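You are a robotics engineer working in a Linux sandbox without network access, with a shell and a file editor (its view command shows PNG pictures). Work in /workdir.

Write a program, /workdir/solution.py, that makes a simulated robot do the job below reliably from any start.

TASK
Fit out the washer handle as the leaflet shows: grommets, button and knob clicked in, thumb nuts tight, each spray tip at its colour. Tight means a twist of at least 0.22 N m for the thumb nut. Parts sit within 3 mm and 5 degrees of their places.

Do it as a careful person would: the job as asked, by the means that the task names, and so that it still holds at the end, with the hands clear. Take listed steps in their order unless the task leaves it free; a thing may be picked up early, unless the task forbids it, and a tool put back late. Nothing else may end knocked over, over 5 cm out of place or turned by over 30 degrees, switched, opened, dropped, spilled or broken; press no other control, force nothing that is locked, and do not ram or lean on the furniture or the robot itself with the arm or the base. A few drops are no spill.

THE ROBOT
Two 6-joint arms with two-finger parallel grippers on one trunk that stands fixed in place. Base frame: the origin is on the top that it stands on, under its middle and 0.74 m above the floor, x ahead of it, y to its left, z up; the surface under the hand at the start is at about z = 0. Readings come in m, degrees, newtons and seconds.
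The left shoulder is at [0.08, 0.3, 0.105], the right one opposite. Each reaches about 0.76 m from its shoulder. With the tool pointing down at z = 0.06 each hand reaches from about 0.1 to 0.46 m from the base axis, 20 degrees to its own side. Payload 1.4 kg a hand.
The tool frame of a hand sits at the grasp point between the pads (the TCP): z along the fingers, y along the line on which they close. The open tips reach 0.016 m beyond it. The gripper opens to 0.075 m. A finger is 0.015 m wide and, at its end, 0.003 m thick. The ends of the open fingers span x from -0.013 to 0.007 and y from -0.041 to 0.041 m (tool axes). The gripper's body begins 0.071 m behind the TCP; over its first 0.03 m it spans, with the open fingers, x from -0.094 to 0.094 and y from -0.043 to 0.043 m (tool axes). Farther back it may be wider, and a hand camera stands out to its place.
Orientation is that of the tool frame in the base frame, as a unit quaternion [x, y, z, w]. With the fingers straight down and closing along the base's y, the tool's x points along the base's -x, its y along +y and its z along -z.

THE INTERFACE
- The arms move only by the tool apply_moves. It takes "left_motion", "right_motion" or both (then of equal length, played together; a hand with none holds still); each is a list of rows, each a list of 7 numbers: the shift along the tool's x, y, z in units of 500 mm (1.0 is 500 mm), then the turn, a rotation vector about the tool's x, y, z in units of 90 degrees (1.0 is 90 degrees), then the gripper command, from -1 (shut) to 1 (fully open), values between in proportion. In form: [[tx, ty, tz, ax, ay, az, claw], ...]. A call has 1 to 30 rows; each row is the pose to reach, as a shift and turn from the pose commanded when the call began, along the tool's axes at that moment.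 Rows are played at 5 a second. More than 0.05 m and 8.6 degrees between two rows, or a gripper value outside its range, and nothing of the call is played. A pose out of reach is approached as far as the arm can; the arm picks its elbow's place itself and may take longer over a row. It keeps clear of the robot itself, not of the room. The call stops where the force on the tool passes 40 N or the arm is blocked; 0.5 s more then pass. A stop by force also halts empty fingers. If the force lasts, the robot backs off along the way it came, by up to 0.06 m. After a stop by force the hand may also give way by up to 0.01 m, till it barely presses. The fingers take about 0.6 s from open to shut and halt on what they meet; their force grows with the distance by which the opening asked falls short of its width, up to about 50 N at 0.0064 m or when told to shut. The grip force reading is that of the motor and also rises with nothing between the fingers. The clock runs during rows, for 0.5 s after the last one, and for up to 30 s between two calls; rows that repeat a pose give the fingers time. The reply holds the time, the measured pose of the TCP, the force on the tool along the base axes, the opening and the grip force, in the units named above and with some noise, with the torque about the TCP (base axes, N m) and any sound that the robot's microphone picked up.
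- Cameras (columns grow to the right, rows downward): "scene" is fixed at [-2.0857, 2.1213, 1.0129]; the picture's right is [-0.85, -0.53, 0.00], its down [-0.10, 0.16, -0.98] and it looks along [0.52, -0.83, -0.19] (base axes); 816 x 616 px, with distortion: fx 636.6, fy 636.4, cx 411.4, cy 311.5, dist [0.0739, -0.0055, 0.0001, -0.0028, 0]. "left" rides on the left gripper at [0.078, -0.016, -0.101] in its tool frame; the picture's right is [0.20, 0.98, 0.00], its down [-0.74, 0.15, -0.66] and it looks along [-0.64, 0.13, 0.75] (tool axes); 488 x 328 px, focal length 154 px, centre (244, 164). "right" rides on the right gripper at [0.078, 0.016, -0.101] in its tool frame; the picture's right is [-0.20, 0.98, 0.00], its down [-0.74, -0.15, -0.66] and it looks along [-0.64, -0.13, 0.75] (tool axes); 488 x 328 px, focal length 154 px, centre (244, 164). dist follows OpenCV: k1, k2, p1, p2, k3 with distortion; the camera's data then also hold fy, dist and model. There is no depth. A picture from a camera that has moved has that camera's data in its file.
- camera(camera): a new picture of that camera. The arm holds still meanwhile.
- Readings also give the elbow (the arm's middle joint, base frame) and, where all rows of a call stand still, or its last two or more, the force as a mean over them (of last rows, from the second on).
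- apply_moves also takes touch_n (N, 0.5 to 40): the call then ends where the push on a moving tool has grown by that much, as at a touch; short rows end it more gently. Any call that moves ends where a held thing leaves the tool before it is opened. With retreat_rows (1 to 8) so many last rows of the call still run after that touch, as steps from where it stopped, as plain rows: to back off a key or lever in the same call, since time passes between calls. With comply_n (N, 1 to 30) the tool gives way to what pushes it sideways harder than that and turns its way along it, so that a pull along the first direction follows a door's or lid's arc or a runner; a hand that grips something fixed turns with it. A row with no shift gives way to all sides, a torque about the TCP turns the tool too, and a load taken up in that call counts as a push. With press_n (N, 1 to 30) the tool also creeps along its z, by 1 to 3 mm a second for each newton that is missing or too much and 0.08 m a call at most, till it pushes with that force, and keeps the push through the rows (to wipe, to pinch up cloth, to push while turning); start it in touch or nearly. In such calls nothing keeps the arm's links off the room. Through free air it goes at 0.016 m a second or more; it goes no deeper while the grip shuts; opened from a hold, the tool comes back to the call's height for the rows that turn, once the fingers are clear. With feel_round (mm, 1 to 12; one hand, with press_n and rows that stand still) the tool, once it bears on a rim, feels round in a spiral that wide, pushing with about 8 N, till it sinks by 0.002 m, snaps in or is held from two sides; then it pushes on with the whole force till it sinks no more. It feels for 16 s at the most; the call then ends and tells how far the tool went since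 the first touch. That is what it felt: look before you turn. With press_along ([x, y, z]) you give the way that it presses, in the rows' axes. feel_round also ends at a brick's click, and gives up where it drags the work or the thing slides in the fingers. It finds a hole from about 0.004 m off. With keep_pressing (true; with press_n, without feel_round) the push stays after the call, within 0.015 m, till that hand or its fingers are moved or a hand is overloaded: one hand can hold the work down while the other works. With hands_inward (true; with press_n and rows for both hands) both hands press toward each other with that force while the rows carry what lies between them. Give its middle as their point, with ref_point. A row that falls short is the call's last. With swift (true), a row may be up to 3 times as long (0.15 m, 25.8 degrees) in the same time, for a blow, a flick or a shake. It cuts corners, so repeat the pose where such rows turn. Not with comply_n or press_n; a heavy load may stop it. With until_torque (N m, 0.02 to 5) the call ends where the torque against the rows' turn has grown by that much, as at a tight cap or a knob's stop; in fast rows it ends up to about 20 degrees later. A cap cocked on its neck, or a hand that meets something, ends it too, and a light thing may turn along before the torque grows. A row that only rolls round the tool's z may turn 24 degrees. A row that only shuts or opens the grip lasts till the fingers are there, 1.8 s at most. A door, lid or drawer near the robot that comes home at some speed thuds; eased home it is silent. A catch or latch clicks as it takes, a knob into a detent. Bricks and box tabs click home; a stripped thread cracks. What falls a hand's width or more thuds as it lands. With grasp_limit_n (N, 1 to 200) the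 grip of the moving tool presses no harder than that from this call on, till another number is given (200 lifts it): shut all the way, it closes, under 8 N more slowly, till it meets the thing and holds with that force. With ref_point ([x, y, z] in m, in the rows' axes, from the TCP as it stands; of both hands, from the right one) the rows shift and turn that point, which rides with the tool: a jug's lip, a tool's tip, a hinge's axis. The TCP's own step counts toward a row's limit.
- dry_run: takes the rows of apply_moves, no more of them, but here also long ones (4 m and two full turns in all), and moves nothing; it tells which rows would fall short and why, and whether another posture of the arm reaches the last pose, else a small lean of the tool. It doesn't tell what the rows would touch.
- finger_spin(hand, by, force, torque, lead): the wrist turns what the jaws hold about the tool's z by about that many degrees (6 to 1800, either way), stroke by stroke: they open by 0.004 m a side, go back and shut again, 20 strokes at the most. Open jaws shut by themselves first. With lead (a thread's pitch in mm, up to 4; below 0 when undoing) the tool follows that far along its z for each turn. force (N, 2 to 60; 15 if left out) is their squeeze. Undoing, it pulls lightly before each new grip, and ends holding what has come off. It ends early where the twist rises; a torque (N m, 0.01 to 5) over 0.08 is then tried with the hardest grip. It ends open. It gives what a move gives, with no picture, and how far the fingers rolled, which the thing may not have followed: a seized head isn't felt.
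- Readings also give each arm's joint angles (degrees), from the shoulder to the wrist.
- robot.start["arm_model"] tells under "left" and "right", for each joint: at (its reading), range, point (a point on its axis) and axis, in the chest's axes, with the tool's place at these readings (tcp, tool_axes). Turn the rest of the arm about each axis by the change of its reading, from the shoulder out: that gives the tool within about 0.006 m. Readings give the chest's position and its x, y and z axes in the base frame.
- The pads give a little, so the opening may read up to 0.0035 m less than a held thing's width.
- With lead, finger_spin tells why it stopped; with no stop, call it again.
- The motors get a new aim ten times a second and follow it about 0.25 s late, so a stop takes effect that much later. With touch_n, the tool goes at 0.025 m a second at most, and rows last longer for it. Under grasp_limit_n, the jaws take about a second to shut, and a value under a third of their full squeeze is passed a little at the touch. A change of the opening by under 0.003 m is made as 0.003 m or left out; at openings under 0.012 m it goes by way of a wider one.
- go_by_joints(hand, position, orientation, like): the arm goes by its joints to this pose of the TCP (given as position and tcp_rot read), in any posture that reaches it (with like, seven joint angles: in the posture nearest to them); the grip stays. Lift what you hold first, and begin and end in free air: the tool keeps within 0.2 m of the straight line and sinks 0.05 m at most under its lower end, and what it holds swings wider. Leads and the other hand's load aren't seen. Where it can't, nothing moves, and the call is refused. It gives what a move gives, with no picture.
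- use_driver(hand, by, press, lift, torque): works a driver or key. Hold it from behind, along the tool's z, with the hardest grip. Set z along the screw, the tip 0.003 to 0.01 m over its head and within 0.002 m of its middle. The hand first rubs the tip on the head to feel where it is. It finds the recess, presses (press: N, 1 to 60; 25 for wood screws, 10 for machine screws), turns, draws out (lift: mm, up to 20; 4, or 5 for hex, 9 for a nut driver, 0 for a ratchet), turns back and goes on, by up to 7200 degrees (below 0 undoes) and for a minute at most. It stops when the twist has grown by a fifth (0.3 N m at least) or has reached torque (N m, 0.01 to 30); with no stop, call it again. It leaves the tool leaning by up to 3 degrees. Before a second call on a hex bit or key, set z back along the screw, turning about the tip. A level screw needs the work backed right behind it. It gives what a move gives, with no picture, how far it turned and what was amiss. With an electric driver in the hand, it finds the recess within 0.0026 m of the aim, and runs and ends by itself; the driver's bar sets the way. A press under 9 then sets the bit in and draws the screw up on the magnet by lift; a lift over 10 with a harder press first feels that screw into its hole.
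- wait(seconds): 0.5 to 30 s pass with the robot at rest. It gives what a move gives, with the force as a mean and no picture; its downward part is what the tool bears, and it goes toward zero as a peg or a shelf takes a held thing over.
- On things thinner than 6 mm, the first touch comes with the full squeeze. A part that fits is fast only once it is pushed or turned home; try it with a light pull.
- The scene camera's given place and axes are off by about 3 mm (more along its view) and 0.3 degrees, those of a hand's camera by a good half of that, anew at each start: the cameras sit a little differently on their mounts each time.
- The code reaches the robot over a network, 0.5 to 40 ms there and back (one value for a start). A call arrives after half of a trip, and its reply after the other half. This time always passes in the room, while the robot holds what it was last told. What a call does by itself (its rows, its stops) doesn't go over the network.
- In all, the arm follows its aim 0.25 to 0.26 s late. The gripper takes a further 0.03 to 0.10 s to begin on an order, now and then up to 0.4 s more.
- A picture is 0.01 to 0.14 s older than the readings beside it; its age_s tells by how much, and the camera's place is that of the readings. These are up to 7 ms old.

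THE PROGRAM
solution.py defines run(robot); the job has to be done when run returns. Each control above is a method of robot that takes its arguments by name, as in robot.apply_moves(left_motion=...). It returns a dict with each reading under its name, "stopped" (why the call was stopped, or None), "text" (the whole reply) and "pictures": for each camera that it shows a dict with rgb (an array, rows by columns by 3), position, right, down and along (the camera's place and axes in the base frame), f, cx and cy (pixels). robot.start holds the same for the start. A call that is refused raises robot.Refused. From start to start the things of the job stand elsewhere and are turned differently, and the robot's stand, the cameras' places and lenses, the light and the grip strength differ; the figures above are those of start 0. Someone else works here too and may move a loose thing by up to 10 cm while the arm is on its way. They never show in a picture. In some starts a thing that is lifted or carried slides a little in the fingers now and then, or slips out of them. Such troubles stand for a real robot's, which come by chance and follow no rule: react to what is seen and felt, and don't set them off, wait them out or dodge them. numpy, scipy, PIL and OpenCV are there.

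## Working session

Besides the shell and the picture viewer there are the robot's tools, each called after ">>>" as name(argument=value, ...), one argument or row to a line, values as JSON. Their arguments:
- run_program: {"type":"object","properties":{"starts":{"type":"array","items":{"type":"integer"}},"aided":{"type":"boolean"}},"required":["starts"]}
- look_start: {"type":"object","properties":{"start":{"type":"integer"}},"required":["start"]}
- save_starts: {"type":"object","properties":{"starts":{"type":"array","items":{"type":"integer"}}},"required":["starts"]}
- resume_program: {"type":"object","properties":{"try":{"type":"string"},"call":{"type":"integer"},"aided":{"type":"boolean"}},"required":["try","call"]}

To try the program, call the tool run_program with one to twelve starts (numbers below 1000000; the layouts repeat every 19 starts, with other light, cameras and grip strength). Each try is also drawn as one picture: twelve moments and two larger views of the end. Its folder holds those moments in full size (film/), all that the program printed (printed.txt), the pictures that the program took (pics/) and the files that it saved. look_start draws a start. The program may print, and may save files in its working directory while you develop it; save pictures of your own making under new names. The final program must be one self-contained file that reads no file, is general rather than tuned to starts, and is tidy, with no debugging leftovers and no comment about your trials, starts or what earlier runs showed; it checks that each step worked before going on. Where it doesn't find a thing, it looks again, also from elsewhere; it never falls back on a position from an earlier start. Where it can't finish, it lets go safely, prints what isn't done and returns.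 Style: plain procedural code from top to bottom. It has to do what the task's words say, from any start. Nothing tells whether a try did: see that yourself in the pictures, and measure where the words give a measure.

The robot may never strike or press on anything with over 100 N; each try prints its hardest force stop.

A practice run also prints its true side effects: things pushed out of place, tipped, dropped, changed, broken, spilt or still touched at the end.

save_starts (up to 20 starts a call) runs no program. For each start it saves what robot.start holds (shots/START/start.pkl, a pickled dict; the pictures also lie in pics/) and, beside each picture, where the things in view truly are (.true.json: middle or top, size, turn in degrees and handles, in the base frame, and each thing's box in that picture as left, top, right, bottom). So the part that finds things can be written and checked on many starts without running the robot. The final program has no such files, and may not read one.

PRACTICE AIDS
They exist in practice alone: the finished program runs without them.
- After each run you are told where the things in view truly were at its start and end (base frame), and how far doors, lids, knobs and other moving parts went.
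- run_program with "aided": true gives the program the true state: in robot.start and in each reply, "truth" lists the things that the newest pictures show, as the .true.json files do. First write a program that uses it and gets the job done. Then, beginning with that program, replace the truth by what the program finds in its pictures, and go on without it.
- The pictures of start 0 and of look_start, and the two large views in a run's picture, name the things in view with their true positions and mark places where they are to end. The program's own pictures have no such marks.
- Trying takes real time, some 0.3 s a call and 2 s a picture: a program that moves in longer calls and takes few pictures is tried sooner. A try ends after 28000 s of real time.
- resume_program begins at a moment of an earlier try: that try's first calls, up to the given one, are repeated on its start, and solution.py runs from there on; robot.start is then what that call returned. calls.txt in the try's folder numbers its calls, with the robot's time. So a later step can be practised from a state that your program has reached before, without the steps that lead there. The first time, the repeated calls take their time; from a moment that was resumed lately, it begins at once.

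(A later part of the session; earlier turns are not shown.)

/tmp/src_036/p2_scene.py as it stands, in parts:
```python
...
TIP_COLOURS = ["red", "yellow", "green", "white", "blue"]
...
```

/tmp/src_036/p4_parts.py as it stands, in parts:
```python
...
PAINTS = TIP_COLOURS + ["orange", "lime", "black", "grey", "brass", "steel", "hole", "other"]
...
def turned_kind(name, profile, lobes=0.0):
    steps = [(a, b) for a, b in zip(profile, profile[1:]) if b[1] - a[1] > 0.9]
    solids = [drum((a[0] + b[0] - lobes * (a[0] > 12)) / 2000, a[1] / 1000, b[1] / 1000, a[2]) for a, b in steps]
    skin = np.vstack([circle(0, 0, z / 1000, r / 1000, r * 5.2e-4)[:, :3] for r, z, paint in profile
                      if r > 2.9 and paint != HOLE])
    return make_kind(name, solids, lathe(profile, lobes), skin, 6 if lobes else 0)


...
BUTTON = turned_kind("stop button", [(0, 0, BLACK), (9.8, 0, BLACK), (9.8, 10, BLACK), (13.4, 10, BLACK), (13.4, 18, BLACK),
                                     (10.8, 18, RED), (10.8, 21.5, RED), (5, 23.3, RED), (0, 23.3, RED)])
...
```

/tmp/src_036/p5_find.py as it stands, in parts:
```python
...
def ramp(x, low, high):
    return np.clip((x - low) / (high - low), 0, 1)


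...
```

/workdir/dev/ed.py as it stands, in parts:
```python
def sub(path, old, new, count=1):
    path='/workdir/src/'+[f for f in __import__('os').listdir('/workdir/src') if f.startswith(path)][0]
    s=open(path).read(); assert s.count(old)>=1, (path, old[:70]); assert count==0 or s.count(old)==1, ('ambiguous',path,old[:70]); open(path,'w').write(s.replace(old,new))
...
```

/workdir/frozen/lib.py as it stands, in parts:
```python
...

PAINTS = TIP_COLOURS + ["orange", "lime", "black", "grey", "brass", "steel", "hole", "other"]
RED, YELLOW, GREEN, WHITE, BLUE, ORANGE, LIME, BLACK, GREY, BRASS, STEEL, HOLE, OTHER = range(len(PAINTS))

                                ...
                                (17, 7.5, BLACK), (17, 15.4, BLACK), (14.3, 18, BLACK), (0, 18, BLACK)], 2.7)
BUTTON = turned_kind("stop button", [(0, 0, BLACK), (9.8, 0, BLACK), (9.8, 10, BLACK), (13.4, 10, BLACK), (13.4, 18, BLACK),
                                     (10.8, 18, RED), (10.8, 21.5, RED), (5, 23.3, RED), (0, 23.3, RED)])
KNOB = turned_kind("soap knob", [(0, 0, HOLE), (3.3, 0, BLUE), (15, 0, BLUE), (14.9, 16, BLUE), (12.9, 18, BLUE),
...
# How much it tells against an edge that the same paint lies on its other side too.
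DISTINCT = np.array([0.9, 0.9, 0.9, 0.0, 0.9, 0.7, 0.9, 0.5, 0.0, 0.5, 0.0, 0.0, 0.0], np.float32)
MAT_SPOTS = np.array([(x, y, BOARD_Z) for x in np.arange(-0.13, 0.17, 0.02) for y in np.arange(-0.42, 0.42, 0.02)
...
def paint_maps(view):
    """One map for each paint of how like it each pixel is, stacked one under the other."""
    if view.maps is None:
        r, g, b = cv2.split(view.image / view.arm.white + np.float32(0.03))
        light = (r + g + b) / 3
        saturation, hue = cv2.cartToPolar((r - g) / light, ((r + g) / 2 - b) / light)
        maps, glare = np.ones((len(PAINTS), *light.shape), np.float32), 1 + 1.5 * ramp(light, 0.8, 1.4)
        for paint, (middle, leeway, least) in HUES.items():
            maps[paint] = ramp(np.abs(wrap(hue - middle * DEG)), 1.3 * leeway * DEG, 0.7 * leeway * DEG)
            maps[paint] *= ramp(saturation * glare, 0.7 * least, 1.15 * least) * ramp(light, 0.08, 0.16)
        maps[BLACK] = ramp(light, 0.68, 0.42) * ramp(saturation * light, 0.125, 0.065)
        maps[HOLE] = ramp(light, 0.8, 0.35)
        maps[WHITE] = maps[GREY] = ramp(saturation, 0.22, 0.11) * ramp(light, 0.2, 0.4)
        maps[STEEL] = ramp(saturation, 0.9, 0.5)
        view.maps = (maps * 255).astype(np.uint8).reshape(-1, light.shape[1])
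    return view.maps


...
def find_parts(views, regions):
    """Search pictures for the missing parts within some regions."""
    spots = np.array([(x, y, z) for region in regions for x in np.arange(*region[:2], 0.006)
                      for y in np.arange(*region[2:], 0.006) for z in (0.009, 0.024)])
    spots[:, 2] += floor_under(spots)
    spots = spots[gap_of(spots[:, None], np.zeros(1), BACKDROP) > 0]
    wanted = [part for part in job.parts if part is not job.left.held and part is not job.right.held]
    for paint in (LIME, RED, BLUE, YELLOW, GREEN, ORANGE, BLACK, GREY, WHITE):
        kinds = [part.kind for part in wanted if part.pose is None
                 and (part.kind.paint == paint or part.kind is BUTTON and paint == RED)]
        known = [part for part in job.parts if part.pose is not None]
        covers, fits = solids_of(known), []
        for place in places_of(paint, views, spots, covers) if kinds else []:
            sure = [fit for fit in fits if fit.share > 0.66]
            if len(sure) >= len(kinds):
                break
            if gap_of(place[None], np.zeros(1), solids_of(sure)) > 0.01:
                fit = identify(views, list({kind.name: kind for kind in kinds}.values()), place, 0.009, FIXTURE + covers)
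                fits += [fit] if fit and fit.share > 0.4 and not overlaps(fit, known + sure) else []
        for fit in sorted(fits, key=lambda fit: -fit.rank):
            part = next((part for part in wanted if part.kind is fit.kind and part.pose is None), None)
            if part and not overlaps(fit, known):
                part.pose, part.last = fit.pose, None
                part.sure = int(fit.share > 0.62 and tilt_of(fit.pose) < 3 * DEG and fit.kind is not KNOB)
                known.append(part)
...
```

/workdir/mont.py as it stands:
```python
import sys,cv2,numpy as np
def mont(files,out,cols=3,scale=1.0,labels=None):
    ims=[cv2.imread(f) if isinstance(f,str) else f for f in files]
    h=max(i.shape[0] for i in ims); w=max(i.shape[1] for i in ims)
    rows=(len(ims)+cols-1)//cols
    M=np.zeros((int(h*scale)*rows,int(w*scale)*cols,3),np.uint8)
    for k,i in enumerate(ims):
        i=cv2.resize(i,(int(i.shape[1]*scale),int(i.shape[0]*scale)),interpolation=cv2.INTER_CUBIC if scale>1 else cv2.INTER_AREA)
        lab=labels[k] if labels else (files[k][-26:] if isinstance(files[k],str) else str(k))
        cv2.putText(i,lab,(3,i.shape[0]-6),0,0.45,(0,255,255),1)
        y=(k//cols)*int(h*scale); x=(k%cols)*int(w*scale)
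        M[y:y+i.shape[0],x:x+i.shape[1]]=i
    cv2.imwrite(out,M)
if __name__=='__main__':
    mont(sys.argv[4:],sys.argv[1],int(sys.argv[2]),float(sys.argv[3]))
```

```bash
cd /workdir; cat src/p2_scene.py | sed -n 1,140p
```

```text
# ---------------------------------------------------------------- shapes and their edges


def box(x0, x1, y0, y1, z0, z1, paint=None, pose=None):
    return Record(kind="box", low=np.array([x0, y0, z0]), high=np.array([x1, y1, z1]), paint=paint, pose=pose)


def drum(radius, z0, z1, paint=None, x=0.0, y=0.0, bore=0.0, pose=None):
    return Record(kind="drum", low=np.array([x - radius, y - radius, z0]), high=np.array([x + radius, y + radius, z1]),
                  at=np.array([x, y]), radius=radius, bore=bore, paint=paint, pose=pose)


def placed(solids, T):
    return [Record(**{**vars(solid), "pose": T if solid.pose is None else T @ solid.pose}) for solid in solids]


def distance_to(solid, points):
    """How far points lie outside a solid; negative inside it."""
    if solid.pose is not None:
        points = (points - solid.pose[:3, 3]) @ solid.pose[:3, :3]
    out = np.maximum(solid.low - points, points - solid.high)
    if solid.kind == "drum":
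        out = np.stack([norm(points[..., :2] - solid.at) - solid.radius, out[..., 2]], -1)
    return norm(np.maximum(out, 0)) + np.minimum(out.max(-1), 0)


def segment(a, b, gap):
    """Points along an edge, each with the edge's direction."""
    a, b = np.array(a, float), np.array(b, float)
    count = max(1, int(norm(b - a) / gap))
    along = (np.arange(count)[:, None] + 0.5) / count
    return np.hstack([a + along * (b - a), np.tile(unit(b - a), (count, 1))])


def circle(x, y, z, radius, gap):
    t = np.linspace(0, 2 * np.pi, max(8, int(6.3 * radius / gap)), endpoint=False)
    return np.c_[x + radius * np.cos(t), y + radius * np.sin(t), z + 0 * t, -np.sin(t), np.cos(t), 0 * t]


def rectangle(x0, x1, y0, y1, z, gap, inset=0.0):
    corners = np.array([[x0, y0, z], [x1, y0, z], [x1, y1, z], [x0, y1, z], [x0, y0, z]])
    return np.vstack([segment(a + unit(b - a) * inset, b - unit(b - a) * inset, gap)
                      for a, b in zip(corners, corners[1:])])


def with_contrast(edges, contrast=(0, 0, 0)):
    """Add how the colour changes from outside to inside an outline; zeros where that is not known."""
    return np.hstack([edges, np.tile(unit(np.array(contrast, float)), (len(edges), 1))])


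def ray_spans(solid, starts, ways, shrink=0.0):
    """Where rays enter and leave a solid, in multiples of their ways; a miss enters after it leaves."""
    if solid.pose is not None:
        starts, ways = (starts - solid.pose[:3, 3]) @ solid.pose[:3, :3], ways @ solid.pose[:3, :3]
    ways = ways + 1e-12
    axes = slice(0, 3) if solid.kind == "box" else slice(2, 3)
    a = (solid.low[axes] + shrink - starts[..., axes]) / ways[..., axes]
    b = (solid.high[axes] - shrink - starts[..., axes]) / ways[..., axes]
    enter, leave = np.minimum(a, b).max(-1), np.maximum(a, b).min(-1)
    if solid.kind == "box":
        return enter, leave
    x, y, dx, dy = starts[..., 0] - solid.at[0], starts[..., 1] - solid.at[1], ways[..., 0], ways[..., 1]
    dd, along, off = dx * dx + dy * dy, x * dx + y * dy, x * x + y * y
    square = along * along - dd * (off - (solid.radius - shrink) ** 2)
    root = np.sqrt(np.maximum(square, 0))
    enter = np.maximum((-along - root) / dd, enter)
    leave = np.where(square > 0, np.minimum((root - along) / dd, leave), enter - 1)
    if solid.bore:
        root = np.sqrt(np.maximum(along * along - dd * (off - (solid.bore + shrink) ** 2), 0))
        inner, outer = (-along - root) / dd, (root - along) / dd
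        enter, leave = (np.where((enter > inner) & (enter < outer), outer, enter),
                        np.where((leave > inner) & (leave < outer), inner, leave))
    return enter, leave


def hidden(points, eye, solids, shrink=0.0002):
    covered = np.zeros(len(points), bool)
    for solid in solids:
        enter, leave = ray_spans(solid, points, eye - points, shrink)
        covered |= (leave > np.maximum(enter, 0)) & (enter < 1)
    return covered


# ---------------------------------------------------------------- the handle on its board

BOARD_Z, RACK_Z, PANEL_Z = 0.012, 0.032, 0.0462
TIP_COLOURS = ["red", "yellow", "green", "white", "blue"]
TIP_HOLES = [np.array([0.06, 0.1 - 0.05 * k]) for k in range(5)]
BUTTON_HOLE, SPINDLE, CLEANER_HOLE = np.array([-0.04, 0.065]), np.array([-0.04, 0.0]), np.array([-0.04, -0.065])
STUD_X, PIN_X, STUD_Y = -0.06, -0.03, 0.145
RACK_HOLES = [np.array([-0.105 + 0.05 * k, -0.34]) for k in range(5)]
LABEL_X = 0.0334

BOARD = box(-0.1366, 0.1766, -0.4266, 0.4266, 0, BOARD_Z)
BOARD_RIM = box(-0.14, 0.18, -0.43, 0.43, 0, 0.01)
RACK = box(-0.125, 0.165, -0.355, -0.325, BOARD_Z, RACK_Z)
PANEL = box(-0.09, 0.09, -0.19, 0.19, PANEL_Z - 0.004, PANEL_Z)
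TUBES = [box(-0.12, 0.15, s * 0.19 - 0.016, s * 0.19 + 0.016, BOARD_Z, 0.04) for s in (-1, 1)]
TUBES.append(box(0.133, 0.167, -0.19, 0.19, BOARD_Z, 0.04))
FIXTURE = [BOARD, BOARD_RIM, RACK, PANEL] + TUBES
BENCH = box(-1, 1, -2, 2, -0.2, 0)
POSTS = [drum(0.003, PANEL_Z, PANEL_Z + height, x=x, y=y) for height, x, y in
         [(0.021, STUD_X, STUD_Y), (0.021, STUD_X, -STUD_Y), (0.009, PIN_X, STUD_Y), (0.009, PIN_X, -STUD_Y),
          (0.012, *SPINDLE)]]
# The leaflet and the washing behind the board. The washing's hem is soft, so the fingers may brush it at need.
HEM = box(0.205, 0.42, -0.51, -0.25, 0, 0.07)
BACKDROP = [box(0, 0.2, -0.22, 0.22, -0.1, 0.33, pose=frame([0.198, 0, 0], rot_y(36 * DEG))),
            box(0.24, 0.42, -0.51, -0.25, 0, 0.145), HEM]

LABEL_COLOURS = np.array([(180, 35, 35), (220, 185, 30), (50, 140, 60), (200, 200, 200), (50, 80, 180)])
PANEL_EDGES = np.vstack(
    [with_contrast(rectangle(-0.09, 0.09, -0.19, 0.19, PANEL_Z, 0.008, 0.004), (-1, -1, -1)),
     with_contrast(circle(*BUTTON_HOLE, PANEL_Z, 0.0102, 0.003)),
     with_contrast(circle(*CLEANER_HOLE, PANEL_Z, 0.0033, 0.002), (-1, -1, -1))]
    + [with_contrast(circle(*hole, PANEL_Z, 0.0095, 0.004)) for hole in TIP_HOLES]
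    + [with_contrast(rectangle(LABEL_X - 0.0079, LABEL_X + 0.0079, y - 0.0201, y + 0.0201, PANEL_Z + 0.0005,
                               0.003, 0.003), colour - 62) for (_, y), colour in zip(TIP_HOLES, LABEL_COLOURS)])
BOARD_EDGES = np.vstack(
    [with_contrast(rectangle(-0.1363, 0.1766, -0.4265, 0.4265, BOARD_Z, 0.01, 0.004), (-0.5, 0.25, 1)),
     with_contrast(rectangle(-0.14, 0.18, -0.43, 0.43, 0.01, 0.01, 0.004), (1, 0.3, -0.5)),
     with_contrast(rectangle(-0.125, 0.165, -0.355, -0.325, RACK_Z, 0.008, 0.002))]
    + [with_contrast(circle(*hole, RACK_Z, 0.006, 0.004)) for hole in RACK_HOLES])


def board_edges():
    """The board's edges in the work frame, which moves with the handle."""
    return np.c_[apply(job.board, BOARD_EDGES[:, :3]), BOARD_EDGES[:, 3:]]


def rack_holes():
    return apply(job.board, np.c_[RACK_HOLES, [RACK_Z] * len(RACK_HOLES)])[:, :2]


# ---------------------------------------------------------------- pictures

POSE_NOISE = np.diag(np.r_[[0.0006] * 3, [0.15 * DEG] * 3] ** 2)


def project(view, points):
    local = (points - view.pose[:3, 3]) @ view.pose[:3, :3]
```

```bash
cd /workdir; cat dev/harness.py | head -150; cat dev/aid.py | head -80; ls runs | tr '\n' ' ' | cut -c1-3000; df -h /workdir | tail -1
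```

```text
import pickle, time, os, sys, traceback, numpy as np, cv2
np.set_printoptions(precision=4,suppress=True,linewidth=200)
class Recorder:
    """Logs calls and replies; keeps truth aside."""
    def __init__(s,robot):
        s.r=robot; s.Refused=robot.Refused; s.start=robot.start; s.log=[('start',{},s.pack(robot.start))]; s.truths=[]; s.note(robot.start); s.cpu=time.process_time()
    def note(s,r):
        t=r.get('truth')
        if t: s.truths.append(t['things'] if isinstance(t,dict) else t)
    def pack(s,r):
        r=dict(r)
        if r.get('pictures'): r['pictures']={k:dict(p,rgb=None) for k,p in r['pictures'].items()}
        r['text']='\n'.join(l for l in r.get('text','').split('\n') if not l.startswith(('left','right','chest','truth','clock')))[:600]
        return r
    def __getattr__(s,name):
        def f(**k):
            try: r=getattr(s.r,name)(**k)
            except s.Refused as e:
                s.log.append((name,k,{'refused':str(e)})); raise
            s.log.append((name,k,s.pack(r))); s.note(r); return r
        return f
    def dump(s): pickle.dump(s.log,open('log.pkl','wb'))
def unpack(r):
    r=dict(r)
    if r.get('pictures'): r['pictures']={k:dict(p,rgb=cv2.imdecode(p['rgb'],1)) for k,p in r['pictures'].items()}
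    return r
class Replay:
    class Refused(Exception): pass
    class End(BaseException): pass
    def __init__(s,run,stop=None):
        s.log=pickle.load(open(f'/workdir/runs/{run}/log.pkl','rb')); s.start=unpack(s.log[0][2]); s.i=0; s.stop=stop or len(s.log); s.truths=[]
        Recorder.note(s,s.start)
    def __getattr__(s,name):
        def f(**k):
            s.i+=1
            if s.i>=s.stop: raise s.End()
            n,k0,r=s.log[s.i]
            if n!=name: print('DIVERGED',s.i,n,name); raise s.End()
            if 'refused' in r: raise s.Refused(r['refused'])
            Recorder.note(s,r); return unpack(r)
        return f
def library(g):
    import glob
    for f in sorted(glob.glob('/workdir/src/p*.py')): exec(compile(open(f).read(),f,'exec'),g)
def slim(view):
    d={k:v for k,v in vars(view).items() if k not in('arm','image') and not k.startswith('_')}
    d['name']=view.arm.name; d['png']=cv2.imencode('.png',view.image.astype('u1'))[1]; d['free']=cv2.imencode('.png',view.free.astype('u1'))[1]; d.pop('maps',None)
    return d
def fat(d):
    from types import SimpleNamespace as R
    v=R(**d); v.image=cv2.imdecode(v.png,1).astype('f4'); v.free=cv2.imdecode(v.free,0)>0; v.arm=R(name=v.name,side=1 if v.name=='left' else -1); return v
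def load_views(run): return [fat(d) for d in pickle.load(open(f'/workdir/runs/{run}/views.pkl','rb'))]
def up(im): return np.ascontiguousarray(im[::-1,::-1,::-1]).astype('u1')
sys.path.insert(0,'/workdir')
from mont import mont
def overlay(v,P,k=2,col=(255,0,255),im=None):
    if im is None: im=cv2.resize(np.ascontiguousarray(v.image[...,::-1]).astype('u1'),None,fx=k,fy=k,interpolation=cv2.INTER_CUBIC)
    Q=(P[:,:3]-v.pose[:3,3])@v.pose[:3,:3]; Q=Q[Q[:,2]>0.01]; p=((Q[:,:2]/Q[:,2:]*v.f+v.centre+0.5)*k-0.5).round().astype(int)
    p=p[(p[:,0]>=0)&(p[:,0]<im.shape[1]-1)&(p[:,1]>=0)&(p[:,1]<im.shape[0]-1)]
    im[p[:,1],p[:,0]]=col
    if k>=2: im[p[:,1]+1,p[:,0]]=col; im[p[:,1],p[:,0]+1]=col
    return im
def flip(im): return im[::-1,::-1].copy()
def crop(v,c,half,n=200,gamma=0.7):
    z=c-v.pose[:3,3]; z=z/np.linalg.norm(z); x=np.cross(z,[0,0,1.]); x/=np.linalg.norm(x); y=np.cross(z,x); a=np.linspace(-half,half,n)
    Q=(c+a[None,:,None]*x+a[:,None,None]*y-v.pose[:3,3])@v.pose[:3,:3]; p=(Q[...,:2]/np.maximum(Q[...,2:],1e-3)*v.f+v.centre).astype('f4')
    im=np.clip(cv2.remap(v.image,p[...,0],p[...,1],cv2.INTER_CUBIC),0,255)
    im=(255*(im[...,::-1]/255)**gamma).astype('u1').copy()
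    def pix(P):
        d=P[:,:3]-v.pose[:3,3]; d=d*(np.linalg.norm(c-v.pose[:3,3])/(d@z))[:,None]
        return ((np.c_[d@x,d@y]+half)/(2*half)*(n-1)).round().astype(int)
    return im,pix
def dots(im,p,col=(255,0,255)):
    for x,y in p:
        if 0<=x<im.shape[1]-1 and 0<=y<im.shape[0]-1: im[y:y+2,x:x+2]=col
    return im
RUNS=['012_start0']+['013_start%d'%s for s in (1,4,6,7,8,10,13,14,16,17)]

import glob
def pics(run):
    F=glob.glob(f'/workdir/runs/{run}/pics/*t.png')
    return sorted(F,key=lambda f:(int(os.path.basename(f).split('_')[0]),f))[2:]
def light_views(run):
    from types import SimpleNamespace as R
    V=[R(**d) for d in pickle.load(open(f'/workdir/runs/{run}/light_views.pkl','rb'))]
    for v,f in zip(V,pics(run)): v.file=f; v.maps=None
    return V
def loaded(v):
    v.image=cv2.imread(v.file)[...,::-1].astype('f4'); return v
class Rerun:
    """Replays a recorded try with its pictures, whatever the program asks."""
    class Refused(Exception): pass
    class End(BaseException): pass
    def __init__(s,run,stop=None):
        s.log=pickle.load(open(f'/workdir/runs/{run}/log.pkl','rb')); s.files=pics(run); s.i=0; s.k=0; s.stop=stop or len(s.log); s.truths=[]
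        s.start=dict(s.log[0][2]); s.start['pictures']={k:dict(p,rgb=np.zeros((328,488,3),'u1')) for k,p in s.start['pictures'].items()}; Recorder.note(s,s.start)
    def __getattr__(s,name):
        def f(**k):
            s.i+=1
            if s.i>=s.stop: raise s.End()
            n,k0,r=s.log[s.i]
            if n!=name: print('DIVERGED',s.i,n,name); raise s.End()
            if 'refused' in r: raise s.Refused(r['refused'])
            Recorder.note(s,r)
            if n=='camera':
                r=dict(r,pictures={c:dict(p,rgb=cv2.imread(s.files[s.k])[...,::-1].copy()) for c,p in r['pictures'].items()}); s.k+=1
            return r
        return f
_snapshot=snapshot
LIGHT=[]
def snapshot(arm):
    v=_snapshot(arm); v.light=dict(k=len(LIGHT),name=arm.name,call=len(job.robot.log)-1,f=v.f,centre=v.centre,width=v.width,q=v.q); LIGHT.append(v.light); return v
_look=look
def look(arm,learn=True):
    v=_look(arm,learn); v.light.update(pose=v.pose,fitted=v.fitted,white=arm.white,tool=tool_pose(arm),mount=camera_mount(arm),parts=[(p.kind.name,p.pose) for p in job.parts]); return v
def truth_raw(name):
    for t in job.robot.truths[::-1]:
        o=[x for x in t if x['name']==name]
        if o: return o
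    return []
def to_work(p,h=None):
    h=h or truth_raw('washer handle')[0]
    return rot_z(-(h['yaw']+90)*DEG)@(np.array(p)-[h['centre'][0],h['centre'][1],0])+[0.024,0,0]
PART_NAMES=('spray tip','hose hook','gun holder','tip cleaner','grommet','thumb nut','stop button','soap knob')
LINE=[]
def note(*a,view=None,end=False,**k):
    if not hasattr(job,'robot'): return
    if view is not None and k.get('fit'): view.light.setdefault('fits',[]).append((k['tag'],*k['fit']))
    LINE.extend(('['+' '.join('%.1f'%x for x in v)+']') if isinstance(v,np.ndarray) else str(v) for v in a)
    if end and LINE: open('notes.txt','a').write('#%d v%d '%(len(job.robot.log),len(LIGHT))+' '.join(LINE)+'\n'); LINE.clear()
002_start1 003_start1 004_start1 005_start0 005_start1 005_start3 005_start8 006_start1 007_start3 008_start3 009_start3 010_start3 011_start0 011_start13 012_start0 013_start1 013_start10 013_start13 013_start14 013_start16 013_start17 013_start4 013_start6 013_start7 013_start8 014_start1 014_start2 014_start6 015_start1 015_start17 015_start9 016_start3 016_start9 017_start9 018_start3 018_start5 018_start9 019_start11 019_start13 019_start17 019_start2 019_start4 019_start6 020_start17 021_start19 022_start20 022_start22 022_start24 022_start26 022_start27 022_start29 022_start33 022_start35 022_start36 022_start38 023_start17 024_start16 024_start17 025_start39 025_start41 025_start43 025_start47 025_start49 025_start50 025_start53 025_start54 025_start55 025_start56 026_start15 026_start34 026_start53 027_start57 027_start59 027_start61 027_start63 027_start64 027_start65 027_start67 027_start70 027_start71 027_start72 028_start77 028_start79 028_start81 028_start85 028_start87 028_start88 028_start91 028_start92 028_start93 028_start94 029_start92 030_start92 031_start92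 032_start101 032_start102 032_start105 032_start108 032_start109 032_start110 032_start111 032_start112 032_start130 032_start131 033_start100 033_start103 033_start107 033_start127 033_start149 033_start95 033_start96 033_start97 033_start98 033_start99 034_start97 035_start97 036_start152 036_start153 036_start154 036_start156 036_start157 036_start159 036_start165 036_start167 036_start168 036_start169 
/dev/vda        252G  7.7G   74G  10% /
```

```bash
cd /workdir; for r in runs/036_*; do head -3 $r/notes.txt | cut -c1-200; done | head -30; grep -n "def survey" -A32 src/p3_start.py; grep -n "def begin" -A60 src/p3_start.py; grep -n "FOOT\|foot\|MAST\|mast" src/*.py | cut -c1-200
```

```text
#67 v24 stock 24 missing []
#93 v29 pick grommet left 1.2 lean0 0.79 [0.7 0.4 -0.0] e [-0.3 -0.5 0.7] w23.5 grip 0.75 [0.5 -0.2 -0.0] hand 0.76 hand 0.84 hand 0.82 enter [-0.5 0.2 -6.8] t0.5 2:-1.3
#106 v31 seen1 0.79 [0.1 0.0 0.5] t1 push 5:0.6 11:-1.1 snap0 16:-2.8
#68 v23 stock 23 missing ['stop button']
#119 v31 pick grommet left 3.6 lean24 0.90 [0.3 0.3 -0.1] e [-0.5 0.4 -1.8] w22.1 grip 0.56 [0.7 -1.3 0.2] wide hand 0.56 hand 0.60 [-0.2 -0.4 -1.4] 0 hand 0.60 [0.1 0.2 -3.1] 1 SLIP enter [1.2 0.8 -1
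#133 v33 seen1 0.85 [-0.0 -0.0 1.1] t1 push 5:1.4 11:-0.9 snap0 16:-2.4
#68 v25 stock 25 missing []
#96 v30 pick grommet left 3.0 lean24 0.84 [0.0 -0.0 -0.1] e [-0.7 -0.5 0.8] w23.4 grip 0.75 [-0.4 -0.6 0.0] hand 0.61 hand 0.66 hand 0.80 enter [-0.5 0.3 -4.2] t0.9 2:-0.7
#107 v32 seen1 0.89 [0.0 0.0 0.6] t0 push 5:0.3 11:-0.6 snap0 16:-2.5
#72 v25 UNFIT 0 0.00 wide stock 25 missing []
#160 v45 pick grommet left 3.3 lean24 0.90 [0.1 -0.2 -0.1] e [0.9 -0.0 -3.4] w23.6 grip 0.59 [-0.0 -0.2 0.0] hand 0.56 [0.3 -0.1 0.6] 1 hand 0.60 hand 0.61 enter [0.9 -0.4 -0.8] t0.4 hand 0.61 hand 0.
#167 v48 realign 3 [0.7 0.5] 0.06
#71 v25 stock 25 missing []
#100 v30 wide pick grommet left 3.2 lean24 0.90 [0.1 0.2 -0.1] e [-0.6 0.2 0.9] w23.4 grip 0.68 [0.3 -0.3 0.0] wide hand 0.72 hand 0.70 hand 0.77 enter [-0.4 -0.5 -5.7] t1.5 2:-1.1
#110 v32 seen1 0.89 [0.0 0.1 1.1] t0 push 5:1.6 11:-0.6 snap0 16:-2.6
#72 v25 UNFIT 0 0.00 stock 25 missing []
#99 v30 pick grommet left 3.1 lean24 0.90 [0.0 -0.1 -0.2] e [-0.1 -0.2 0.1] w23.2 wide grip 0.67 [-0.0 0.1 -0.1] wide hand 0.68 hand 0.67 hand 0.75 enter [-0.1 0.2 -5.1] t1.0 2:-0.5
#110 v32 seen1 0.87 [-0.0 0.1 0.6] t0 push 5:3.0 11:-1.0 snap0 16:-2.7
#69 v24 UNFIT 23 0.00 UNFIT 12 0.00 stock 24 missing []
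#159 v44 pick grommet left 2.1 lean16 0.87 [-0.1 0.2 -0.0] e [0.3 -1.0 -1.1] w23.4 grip 0.75 [0.1 0.2 -0.1] hand 0.75 hand 0.75 hand 0.70 [-0.0 -0.1 2.6] 1 SLIP enter [0.6 -0.3 -0.8] t0.7 hand 0.68 ha
#167 v47 realign 3 [0.6 -0.1] 0.01
#64 v24 wide UNFIT 16 0.00 stock 24 missing []
#100 v31 pick grommet right 2.9 lean24 0.89 [-0.5 0.2 -0.1] e [-0.4 -0.4 -0.3] w22.5 grip 0.75 [0.4 0.9 0.0] hand 0.65 [0.2 -0.3 0.5] 0 wide hand 0.57 hand 0.59 enter [0.9 -0.9 -1.0] t0.6 hand 0.58 ha
#111 v33 wide seen1 0.88 [-0.0 0.1 0.6] t1 push 5:-0.9 11:-2.0 snap0 16:-3.3
#68 v24 stock 24 missing []
#153 v44 pick grommet left 3.3 lean24 0.89 [0.1 -0.0 -0.1] e [-0.2 -0.5 -3.9] w23.4 grip 0.76 [1.0 -0.5 0.1] wide hand 0.78 hand 0.69 hand 0.76 enter [0.8 -0.7 -0.2] t0.7 hand 0.71 hand 0.74 enter [-1
#160 v47 realign 3 [0.7 0.9] 0.04
#67 v24 wide stock 24 missing []
#90 v29 pick grommet left 3.0 lean24 0.92 [0.1 -0.1 -0.1] e [0.0 0.2 0.4] w23.2 grip 0.69 [0.2 0.3 0.0] hand 0.71 hand 0.84 [-0.0 -0.1 -0.6] 0 hand 0.58 [0.0 0.1 -1.5] 0 enter [-0.4 -0.2 -3.4] t1.2 2:
#99 v34 seen1 0.87 [-2.0 -0.0 3.8] t20 seen2 0.90 [-2.0 -0.1 3.7] t18 examine grommet 0.90 [60.2 99.7 50.1] t18
323:def survey(spots, need=1.3):
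324-    """Look until every spot has been seen well enough. Gives the views."""
325-    lack, views = np.full(len(spots), need), []
326-    for _ in range(14):
327-        wanted = lack > 0.25
328-        if not wanted.any():
329-            break
330-        gain, arm, pose = best_view(job.arms, spots[wanted], lambda arm, poses, seen: np.minimum(
331-            np.minimum(seen, 0.8) * (seen > 0.42), lack[wanted]).sum(1), (0.2, 0.32))
332-        if gain < 0.012 * len(spots):
333-            break
334-        view = look_from(arm, pose)
335-        if view:
336-            if arm.width > 0.07 and len(arm.finger_sightings) < 8:
337-                sight_fingers(view)
338-            seen = sharpness(view.pose[None], view.free, spots)[0] * ~hidden(spots, view.pose[:3, 3], FIXTURE)
339-            lack -= np.minimum(seen, 0.8) * (seen > 0.42)
340-            views.append(view)
341-    return views
342-
343-
344-def spots_in(xs, ys):
345-    """A grid of places just over the bench, the board and the panel."""
346-    spots = np.array([(x, y, 0.0) for x in np.arange(*xs, 0.03) for y in np.arange(*ys, 0.03)])
347-    spots[:, 2] = floor_under(spots) + 0.01
348-    return spots[gap_of(spots[:, None], np.zeros(1), BACKDROP) > 0]
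349-
350-
351-def floor_under(points):
352-    """The height of the bench or the fixture under each point."""
353-    height = np.zeros(points.shape[:-1])
354-    for solid in FIXTURE:
355-        over = np.all((points[..., :2] > solid.low[:2]) & (points[..., :2] < solid.high[:2]), -1)
306:def begin(robot):
307-    """Clear the view and calibrate both arms. Gives their views, or none if the handle was not found."""
308-    picture = robot.start["pictures"]["left"]
309-    job.robot, job.random, job.focal = robot, np.random.default_rng(0), picture["f"]
310-    job.picture_size, job.parts = picture["rgb"].shape[:2], make_parts()
311-    job.unexplored, job.board, job.shaken = [box(-0.3, 0.3, -0.6, 0.6, 0, 0.095)], np.eye(4), False
312-    job.left, job.right = job.arms = make_arm("left", 1), make_arm("right", -1)
313-    take_readings(robot.start)
314-    for arm in job.arms:
315-        arm.aim = arm.q
316-        go_unsighted(arm, [0.24, 0.5 * arm.side, 0.17], tool_axes(25 * DEG * arm.side, 12 * DEG))
317-    job.right.parked = True
318-    left = find_bearings(job.left)
319-    right = find_bearings(job.right) if left else []
320-    return left + right if right else []
321-
322-
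323-def survey(spots, need=1.3):
324-    """Look until every spot has been seen well enough. Gives the views."""
325-    lack, views = np.full(len(spots), need), []
326-    for _ in range(14):
327-        wanted = lack > 0.25
328-        if not wanted.any():
329-            break
330-        gain, arm, pose = best_view(job.arms, spots[wanted], lambda arm, poses, seen: np.minimum(
331-            np.minimum(seen, 0.8) * (seen > 0.42), lack[wanted]).sum(1), (0.2, 0.32))
332-        if gain < 0.012 * len(spots):
333-            break
334-        view = look_from(arm, pose)
335-        if view:
336-            if arm.width > 0.07 and len(arm.finger_sightings) < 8:
337-                sight_fingers(view)
338-            seen = sharpness(view.pose[None], view.free, spots)[0] * ~hidden(spots, view.pose[:3, 3], FIXTURE)
339-            lack -= np.minimum(seen, 0.8) * (seen > 0.42)
340-            views.append(view)
341-    return views
342-
343-
344-def spots_in(xs, ys):
345-    """A grid of places just over the bench, the board and the panel."""
346-    spots = np.array([(x, y, 0.0) for x in np.arange(*xs, 0.03) for y in np.arange(*ys, 0.03)])
347-    spots[:, 2] = floor_under(spots) + 0.01
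348-    return spots[gap_of(spots[:, None], np.zeros(1), BACKDROP) > 0]
349-
350-
351-def floor_under(points):
352-    """The height of the bench or the fixture under each point."""
353-    height = np.zeros(points.shape[:-1])
354-    for solid in FIXTURE:
355-        over = np.all((points[..., :2] > solid.low[:2]) & (points[..., :2] < solid.high[:2]), -1)
356-        height = np.where(over, np.maximum(height, solid.high[2]), height)
357-    return height
src/p1_core.py:143:    foot = np.array([0.06, 0.3 * side, 0.105])
src/p1_core.py:144:    shoulder = foot + 0.02 * R0[:, 0]
src/p1_core.py:148:    points = np.array([foot, shoulder, elbow, wrist, hand, hand])
src/p3_start.py:14:# The room that the robot itself keeps free round an arm's foot, from the middle of that foot.
src/p3_start.py:15:ARM_FOOT = box(-0.04, 0.04, -0.106, 0.106, -0.1, 0.063)
src/p3_start.py:103:    gaps = np.minimum(norm(balls - shoulder[:, None] - along[..., None] * upward[:, None]) - 0.049, distance_to(ARM_FOOT, balls))
src/p4_parts.py:58:        foot = centre - (face[:3] @ centre + face[3]) * face[:3]
src/p4_parts.py:60:        if (faces[:, :3] @ foot + faces[:, 3]).max() < 1e-6 and max(rest @ up for rest in rests) < np.cos(9 * DEG):
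```

```bash
cd /workdir; sed -n 1,135p src/p3_start.py; sed -n 130,152p src/p1_core.py; cat runs/036_start153/notes.txt | grep -n -i "button" | cut -c1-220 | head -30
```

```text
# ---------------------------------------------------------------- the hand's shape and the room round it

# A finger from its tip up: height in the tool frame, its far edge and its thickness.
FINGER = np.array([(0.016, -0.006, 0.003), (0.011, -0.011, 0.0036), (0.004, -0.017, 0.0048), (-0.004, -0.022, 0.006),
                   (-0.013, -0.028, 0.0075), (-0.026, -0.042, 0.013), (-0.04, -0.06, 0.019), (-0.05, -0.098, 0.024),
                   (-0.07, -0.098, 0.024)])
FINGER_NEAR, FINGER_END = 0.0075, 0.016
FINGER_OUTLINES = [(-1, [(0.0075, 0.0129, -0.0287), (0.0075, 0.0072, -0.0138), (0.0075, 0.0036, 0.0112)]),
                   (-1, [(0.0075, 0.0030, 0.0127), (0.0075, 0.0007, 0.0131)]),
                   (-1, [(0.0031, 0, 0.0154), (-0.0103, 0, 0.0115), (-0.0163, 0, 0.0046), (-0.0246, 0, -0.0121)]),
                   (1, [(-0.0178, 0, 0.0022), (-0.0064, 0, 0.0141), (0.0009, 0, 0.0165)]),
                   (1, [(0.0075, -0.0008, 0.0126), (0.0075, 0.0018, 0.0138)]),
                   (1, [(0.0075, 0.0033, 0.0109), (0.0075, 0.0059, -0.0112), (0.0075, 0.0101, -0.0232)])]
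# The room that the robot itself keeps free round an arm's foot, from the middle of that foot.
ARM_FOOT = box(-0.04, 0.04, -0.106, 0.106, -0.1, 0.063)


def finger_edges(side, width):
    edges = []
    for sign, outline in FINGER_OUTLINES:
        points = ((np.array(outline) + [-0.0002, width / 2, -0.0005]) * [1, sign * side, 1])[::-side]
        edges += [segment(a, b, 0.003 if len(outline) > 2 else 0.0007) for a, b in zip(points, points[1:])]
    return with_contrast(np.vstack(edges), (-1, -1, -1))


def free_of_hand(arm, width):
    """Which pixels of the hand's camera look past the hand."""
    camera = Record(pose=camera_mount(arm), f=job.focal, centre=(np.array(job.picture_size[::-1]) - 1) / 2)
    pieces = [list(itertools.product((-0.094, 0.008), (-0.05, 0.05), (-0.066, -0.1))),
              list(itertools.product((-0.075, -0.012), (-0.034, 0.034), (-0.1, -0.13))),
              list(itertools.product((-0.098, 0.008), (-0.025, 0.025), (-0.056, -0.07)))]
    for sign, k in itertools.product((-1, 1), range(len(FINGER) - 1)):
        pieces.append([(x, sign * (width / 2 + y), z) for z, far, thick in FINGER[k:k + 2]
                       for x in (far, FINGER_NEAR) for y in (0, thick)])
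    hand = np.zeros(job.picture_size, np.uint8)
    for piece in pieces:
        cv2.fillConvexPoly(hand, cv2.convexHull(np.rint(project(camera, np.array(piece))[0]).astype(np.int32)), 1)
    hand[:1] = hand[-1:] = hand[:, :1] = hand[:, -1:] = 1
    return cv2.dilate(hand, np.ones((5, 5), np.uint8)) == 0


@functools.lru_cache(64)
def hand_balls(side, width):
    """Balls (x, y, z, radius) that cover the hand, in the tool frame."""
    balls = []
    for sign, (z, far, thick) in itertools.product((-1, 1), FINGER):
        for x in np.linspace(far, FINGER_NEAR, 2 + int((FINGER_NEAR - far) / (0.006 + thick))):
            balls += [(x, sign * (width / 2 + y), z, 0) for y in (0, thick)]
    balls += [(x, y, -0.078, 0.016) for x in (-0.08, -0.044, -0.008) for y in (-0.03, 0, 0.03)]
    balls += [(x + 0.0042 * s, (0.0206 * s - y) * side, z, 0.003) for s in (-1, 1)
              for x, y, z in ((0.0943, 0.0193, -0.0865), (0.1097, 0.0224, -0.1045))]
    balls += [(-0.044, 0, z, 0.036) for z in (-0.11, -0.14, -0.17, -0.2)]
    return np.array(balls + [(0.088, -0.018 * side, -0.11, 0.018), (0.04, -0.01 * side, -0.115, 0.01)])


def surroundings(arm, without=None):
    """The solids that an arm has to keep clear of."""
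    other = job.right if arm is job.left else job.left
    solids = [BENCH] + FIXTURE + POSTS + BACKDROP + job.unexplored
    solids += placed([drum(0.04, 0, 0.1, x=0.06, y=0.3 * arm.side), drum(0.08, 0, 0.45, x=0.06, y=0.3 * other.side),
                      box(0.015, 0.105, 0.3 * other.side - 0.11, 0.3 * other.side + 0.11, 0, 0.06),
                      drum(0.07, 0, 0.05), drum(0.04, 0, 0.9)], base_frame(arm.model))
    for part in job.parts:
        if part.pose is not None and part is not without and part is not arm.held:
            solids += placed(part.kind.solids, part.pose)
    return solids


def gap_of(balls, radii, solids, limit=0.05):
    """The least distance, up to a limit, from each row of balls to any of the solids."""
    gaps = np.full(balls.shape[:-1], limit)
    low, high = balls - (radii + limit)[..., None], balls + (radii + limit)[..., None]
    least, most = low.reshape(-1, 3).min(0, initial=9), high.reshape(-1, 3).max(0, initial=-9)
    for solid in solids:
        middle, half = (solid.low + solid.high) / 2, (solid.high - solid.low) / 2
        if solid.pose is not None:
            middle, half = apply(solid.pose, middle), np.abs(solid.pose[:3, :3]) @ half
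        a, b = middle - half, middle + half
        if (a > most).any() or (b < least).any():
            continue
        near = (low[..., 2] < b[2]) & (low[..., 1] < b[1]) & (high[..., 1] > a[1])
        near &= (low[..., 0] < b[0]) & (high[..., 0] > a[0])
        if near.any():
            gaps[near] = np.minimum(gaps[near], distance_to(solid, balls[near]) - np.broadcast_to(radii, near.shape)[near])
    return gaps.min(-1)


def spread_over(poses, points):
    return np.einsum("nij,pj->npi", poses[:, :3, :3], points[:, :3]) + poses[:, None, :3, 3]


def own_room(arm, q, hand):
    """The room between the hand and its own arm, as the robot reckons it from the joints, and the elbow's place."""
    upper, fore, wrist = [Rotation.from_euler("ZY", np.c_[q[:, 0], q[:, 1:k].sum(1)]) for k in (2, 3, 4)]
    shoulder, upward = np.c_[0.02 * np.cos(q[:, 0]), 0.02 * np.sin(q[:, 0]), 0.105 + 0 * q[:, 0]], upper.apply(UP)
    elbow = shoulder + UPPER_ARM * upward
    poses = np.zeros((len(q), 4, 4))
    poses[:, :3, :3] = (wrist * Rotation.from_euler("XZ", q[:, 4:])).as_matrix()
    poses[:, :3, 3] = elbow + fore.apply(FOREARM) - WRIST_LINK * wrist.apply(UP)
    hand = np.minimum(hand[hand[:, 0] < 0.09], [0.08, 1, 1, 1])
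    balls = spread_over(poses, HAND_LINK + hand[:, :3] @ FINGERS_DOWN)
    along = np.clip(np.sum((balls - shoulder[:, None]) * upward[:, None], -1), 0, UPPER_ARM)
    gaps = np.minimum(norm(balls - shoulder[:, None] - along[..., None] * upward[:, None]) - 0.049, distance_to(ARM_FOOT, balls))
    return (gaps - hand[:, 3]).min(1), elbow + [0.06, 0.3 * arm.side, 0]


def room(arm, poses, width, solids, load=None, limit=0.03, tips=0.0):
    """The room that the hand, its load and the arm's links have in each of the tool poses.

    The fingers' ends may come nearer to what lies under them, by the length given as tips.
    """
    hand = hand_balls(arm.side, width)
    count = len(hand)
    if load is not None:
        hand = np.vstack([hand, np.c_[load, np.zeros(len(load))]])
    own, elbow = own_room(arm, np.nan_to_num(rough_joints(arm, poses)), hand)
    balls, elbow = spread_over(poses, hand), apply(base_frame(arm.model), elbow)
    forearm = elbow[:, None] + np.linspace(0, 0.9, 7)[:, None] * (balls[:, count - 3] - elbow)[:, None]
    balls[:, :count, 2] += tips * np.clip((hand[:count, 2] + 0.03) / 0.03, 0, 1)
    gaps = gap_of(np.hstack([balls, forearm]), np.r_[hand[:, 3], [0.035] * 7], solids, limit)
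    return np.minimum(gaps, 2 * own)


def load_of(arm):
    return None if arm.held is None else apply(arm.grip, arm.held.kind.skin)


# ---------------------------------------------------------------- going from place to place


def raised(q, rise, draw=0.0):
    """Joint angles with the wrist higher and drawn in, the tool leaning only where it has to."""
    x, _, z = rot_y(q[1]) @ [0, 0, UPPER_ARM] + rot_y(q[1] + q[2]) @ FOREARM + [-draw, 0, rise]
    a, b = UPPER_ARM, norm(FOREARM)
    x = min(x, np.sqrt(max(max(a + b - 0.012, np.hypot(x + draw, z - rise)) ** 2 - z * z, 0.01)))

# An arm's calibration: base shift and turn, joint zeros, camera shift and turn, and sag per N m.
BASE, ZEROS, MOUNT, SAG = slice(0, 6), slice(6, 12), slice(12, 18), slice(18, 24)
MODEL_MEAN = np.r_[np.zeros(18), np.array([0, 0.045, 0.12, 0.6, 1.2, 0]) * DEG]
MODEL_SPREAD = np.r_[0.3, 0.3, 0.008, np.array([0.25, 0.3, 10, 0.3, 0.7, 1.0, 2.5, 1.5, 2.5]) * DEG,
                     [0.0016] * 3, [0.15 * DEG] * 3, np.array([0.001, 0.03, 0.1, 0.5, 1.0, 0.001]) * DEG]


def chain(side, q):
    """The joints' points and axes and the tool's pose in the robot's base frame."""
    R0 = rot_z(q[0])
    R1, R2, R3 = R0 @ rot_y(q[1]), R0 @ rot_y(q[1] + q[2]), R0 @ rot_y(q[1] + q[2] + q[3])
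    R5 = R3 @ rot_x(q[4]) @ rot_z(q[5])
    foot = np.array([0.06, 0.3 * side, 0.105])
    shoulder = foot + 0.02 * R0[:, 0]
    elbow = shoulder + UPPER_ARM * R1[:, 2]
    wrist = elbow + R2 @ FOREARM
    hand = wrist - WRIST_LINK * R3[:, 2]
    points = np.array([foot, shoulder, elbow, wrist, hand, hand])
    axes = np.array([UP, R0[:, 1], R0[:, 1], R0[:, 1], R3[:, 0], R5[:, 2]])
    return points, axes, frame(hand + R5 @ HAND_LINK, R5 @ FINGERS_DOWN)


1:#68 v23 stock 23 missing ['stop button']
21:#445 v98 stock 14 missing ['stop button']
23:#474 v108 wide examine stop button 0.44 [57.3 44.8 59.4] t142
24:#489 v109 pick stop button left 14.6 lean14 0.83 [1.2 2.9 -0.2] e [1.0 0.3 0.4] STOP stopped in row 2 (left hand): the held thing left the tool; the commanded pose is now the measured one w0.0
25:#493 v111 examine stop button 0.42 [58.0 55.4 62.0] t130
26:#500 v112 pick stop button left 13.5 lean2 0.68 [-2.5 -3.8 -0.3] e [0.4 -0.3 0.8] w0.0
27:#504 v114 examine stop button 0.43 [49.8 43.8 60.6] t130
28:#510 v117 pick stop button left 13.7 lean2 0.27 [0.3 -1.7 -0.2] examine stop button 0.45 [49.1 48.3 60.9] t149
29:#520 v120 pick stop button right 16.1 lean22 0.31 [1.4 -1.3 0.0] examine stop button 0.46 [47.1 46.0 61.2] t139
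30:#529 v123 pick stop button left 13.4 lean30 0.09 [0.4 0.7 0.0] examine stop button 0.66 [59.5 49.5 53.6] t173
31:#543 v124 pick stop button left 34.2 lean39 0.87 [0.2 0.4 -0.2] e [-2.2 -2.0 6.4]
32:#548 v126 examine stop button 0.54 [59.3 49.3 52.7] t170
33:#562 v127 pick stop button left 33.5 lean26 0.87 [0.7 0.9 0.1] e [-2.5 -3.4 3.0]
34:#567 v129 examine stop button 0.72 [60.1 48.8 49.5] t176
35:#581 v130 pick stop button left 35.1 lean34 0.87 [0.1 0.9 0.2] e [0.4 3.1 7.8]
36:#586 v132 examine stop button 0.51 [58.3 48.4 58.3] t180
37:#604 v135 pick stop button right 21.4 lean36 0.89 [1.2 1.1 -0.2] e [-0.9 -0.7 0.4] w25.6 grip 0.85 [0.1 -0.6 -0.1] pop1 down 0 1.0 [-176.0 -107.6 15.2] t96 2.6 UNFIT 132 0.31 hand 0.80
38:#611 v137 examine stop button 0.53 [-177.8 -89.0 10.8] t180
39:#624 v141 NO PLAN stop button stock 4 missing []
40:#624 v141 NO PLAN stop button == stop button False 1016
50:#747 v192 UNFIT 42 0.36 stock 6 missing ['grommet', 'stop button', 'hose hook']
51:#764 v197 stock 5 missing ['stop button', 'hose hook']
62:#869 v224 NO PLAN stop button UNFIT 30 0.31 UNFIT 0 0.00 examine stop button 0.33 [-280.6 206.1 11.7] t180
63:#885 v229 UNFIT 68 0.34 wide stock 5 missing ['stop button']
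64:#922 v243 stock 14 missing ['stop button']
66:#944 v252 examine stop button 0.29 [72.0 -88.5 60.5] t140
68:#963 v260 wide examine stop button 0.12 [-25.6 24.0 60.0] t129
70:#978 v267 wide examine stop button 0.45 [48.4 -46.6 61.1] t128
71:#985 v270 pick stop button left 14.1 lean15 0.14 [-0.2 -0.4 -0.1] examine stop button 0.36 [53.5 -42.5 57.5] t180
72:#999 v275 stock 5 missing ['stop button']
```

```bash
cd /workdir/dev; cat ed.py; cat > _p.py <<'E'
from ed import *
sub('p4','''PAINTS = TIP_COLOURS + ["orange", "lime", "black", "grey", "brass", "steel", "hole", "other"]
RED, YELLOW, GREEN, WHITE, BLUE, ORANGE, LIME, BLACK, GREY, BRASS, STEEL, HOLE, OTHER = range(len(PAINTS))''',
'''PAINTS = TIP_COLOURS + ["orange", "lime", "black", "grey", "brass", "steel", "rim", "hole", "other"]
RED, YELLOW, GREEN, WHITE, BLUE, ORANGE, LIME, BLACK, GREY, BRASS, STEEL, RIM, HOLE, OTHER = range(len(PAINTS))''')
sub('p4','''BUTTON = turned_kind("stop button", [(0, 0, BLACK), (9.8, 0, BLACK), (9.8, 10, BLACK), (13.4, 10, BLACK), (13.4, 18, BLACK),
''','''BUTTON = turned_kind("stop button", [(0, 0, BLACK), (9.8, 0, BLACK), (9.8, 10, BLACK), (13.4, 10, RIM), (13.4, 18, RIM),
''')
sub('p5','0.5, 0.0, 0.5, 0.0, 0.0, 0.0], np.float32)','0.5, 0.0, 0.5, 0.0, 0.5, 0.0, 0.0], np.float32)')
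sub('p5','''        maps[HOLE] = ramp(light, 0.8, 0.35)
''','''        # The button's thin black rim blurs with its red cap.
        maps[RIM] = np.maximum(maps[BLACK], maps[RED] * ramp(light, 0.68, 0.42))
        maps[HOLE] = ramp(light, 0.8, 0.35)
''')
sub('p5','''        kinds = [part.kind for part in wanted if part.pose is None
                 and (part.kind.paint == paint or part.kind is BUTTON and paint == RED)]
''','''        kinds = [part.kind for part in wanted if part.pose is None
                 and paint in ((RED, BLACK) if part.kind is BUTTON else (part.kind.paint,))]
''')
E
python _p.py; python _e.py
```

```text
def sub(path, old, new, count=1):
    path='/workdir/src/'+[f for f in __import__('os').listdir('/workdir/src') if f.startswith(path)][0]
    s=open(path).read(); assert s.count(old)>=1, (path, old[:70]); assert count==0 or s.count(old)==1, ('ambiguous',path,old[:70]); open(path,'w').write(s.replace(old,new))
def between(path, first, last, new):
    path='/workdir/src/'+[f for f in __import__('os').listdir('/workdir/src') if f.startswith(path)][0]
    s=open(path).read(); a=s.index(first); b=s.index(last,a+1) if last else len(s); open(path,'w').write(s[:a]+new+s[b:])
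21 camera [ 42.  388.1  24. ] 0
1167 apply_moves [ 41.  388.1  59. ] 0
1168 apply_moves [-39.2  62.4  65. ] 2
1193 camera [-40.2  64.4  49. ] 0
[147.0413 151.1699 135.6597]
[155.4404 155.3433 140.25  ]
[4, 11, 16, 12, 8, 13]
4 0.57 65.64574297999216 [ 41.0086 388.7609  23.5249]
   top [[[175.  48.  38.]]] side [[[20. 18. 13.]]]
11 0.77 50.289435292114895 [ 39.4009 388.2434  23.4705]
   top [[[153.  41.  32.]]] side [[[26. 22. 17.]]]
16 0.63 42.009669436360596 [ 38.9096 387.8842  23.4763]
   top [[[132.  44.  39.]]] side [[[18. 16. 11.]]]
12 0.64 56.03016634273025 [ 39.791  388.0653  23.4974]
   top [[[187.  54.  44.]]] side [[[34. 33. 27.]]]
8 0.61 23.591097503080185 [ 38.321  392.5662  23.7144]
   top [[[149.  70.  58.]]] side [[[39. 20. 17.]]]
13 0.59 49.629568155152405 [ 38.8361 387.6789  23.4604]
   top [[[190.  51.  38.]]] side [[[17. 16. 15.]]]
330 0.81 136.32293282690992 [ 39.6289 388.3395  23.4588]
   top [[[177.  47.  38.]]] side [[[19. 20. 16.]]]
331 0.83 145.26903506858307 [ 39.6299 388.2416  23.5261]
   top [[[166.  45.  35.]]] side [[[35. 35. 30.]]]
332 0.73 77.94515121433709 [ 39.9322 388.3462  23.472 ]
   top [[[180.  46.  35.]]] side [[[35. 36. 29.]]]
0.675926421004539 [ 39.2808 387.8929  24.0163] 0.28806292209657186
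0 [array([0.0387, 0.3875, 0.0302]), array([0.06  , 0.3928, 0.021 ])]
7 [array([0.0001, 0.353 , 0.0211]), array([0.0322, 0.381 , 0.0218])]
```

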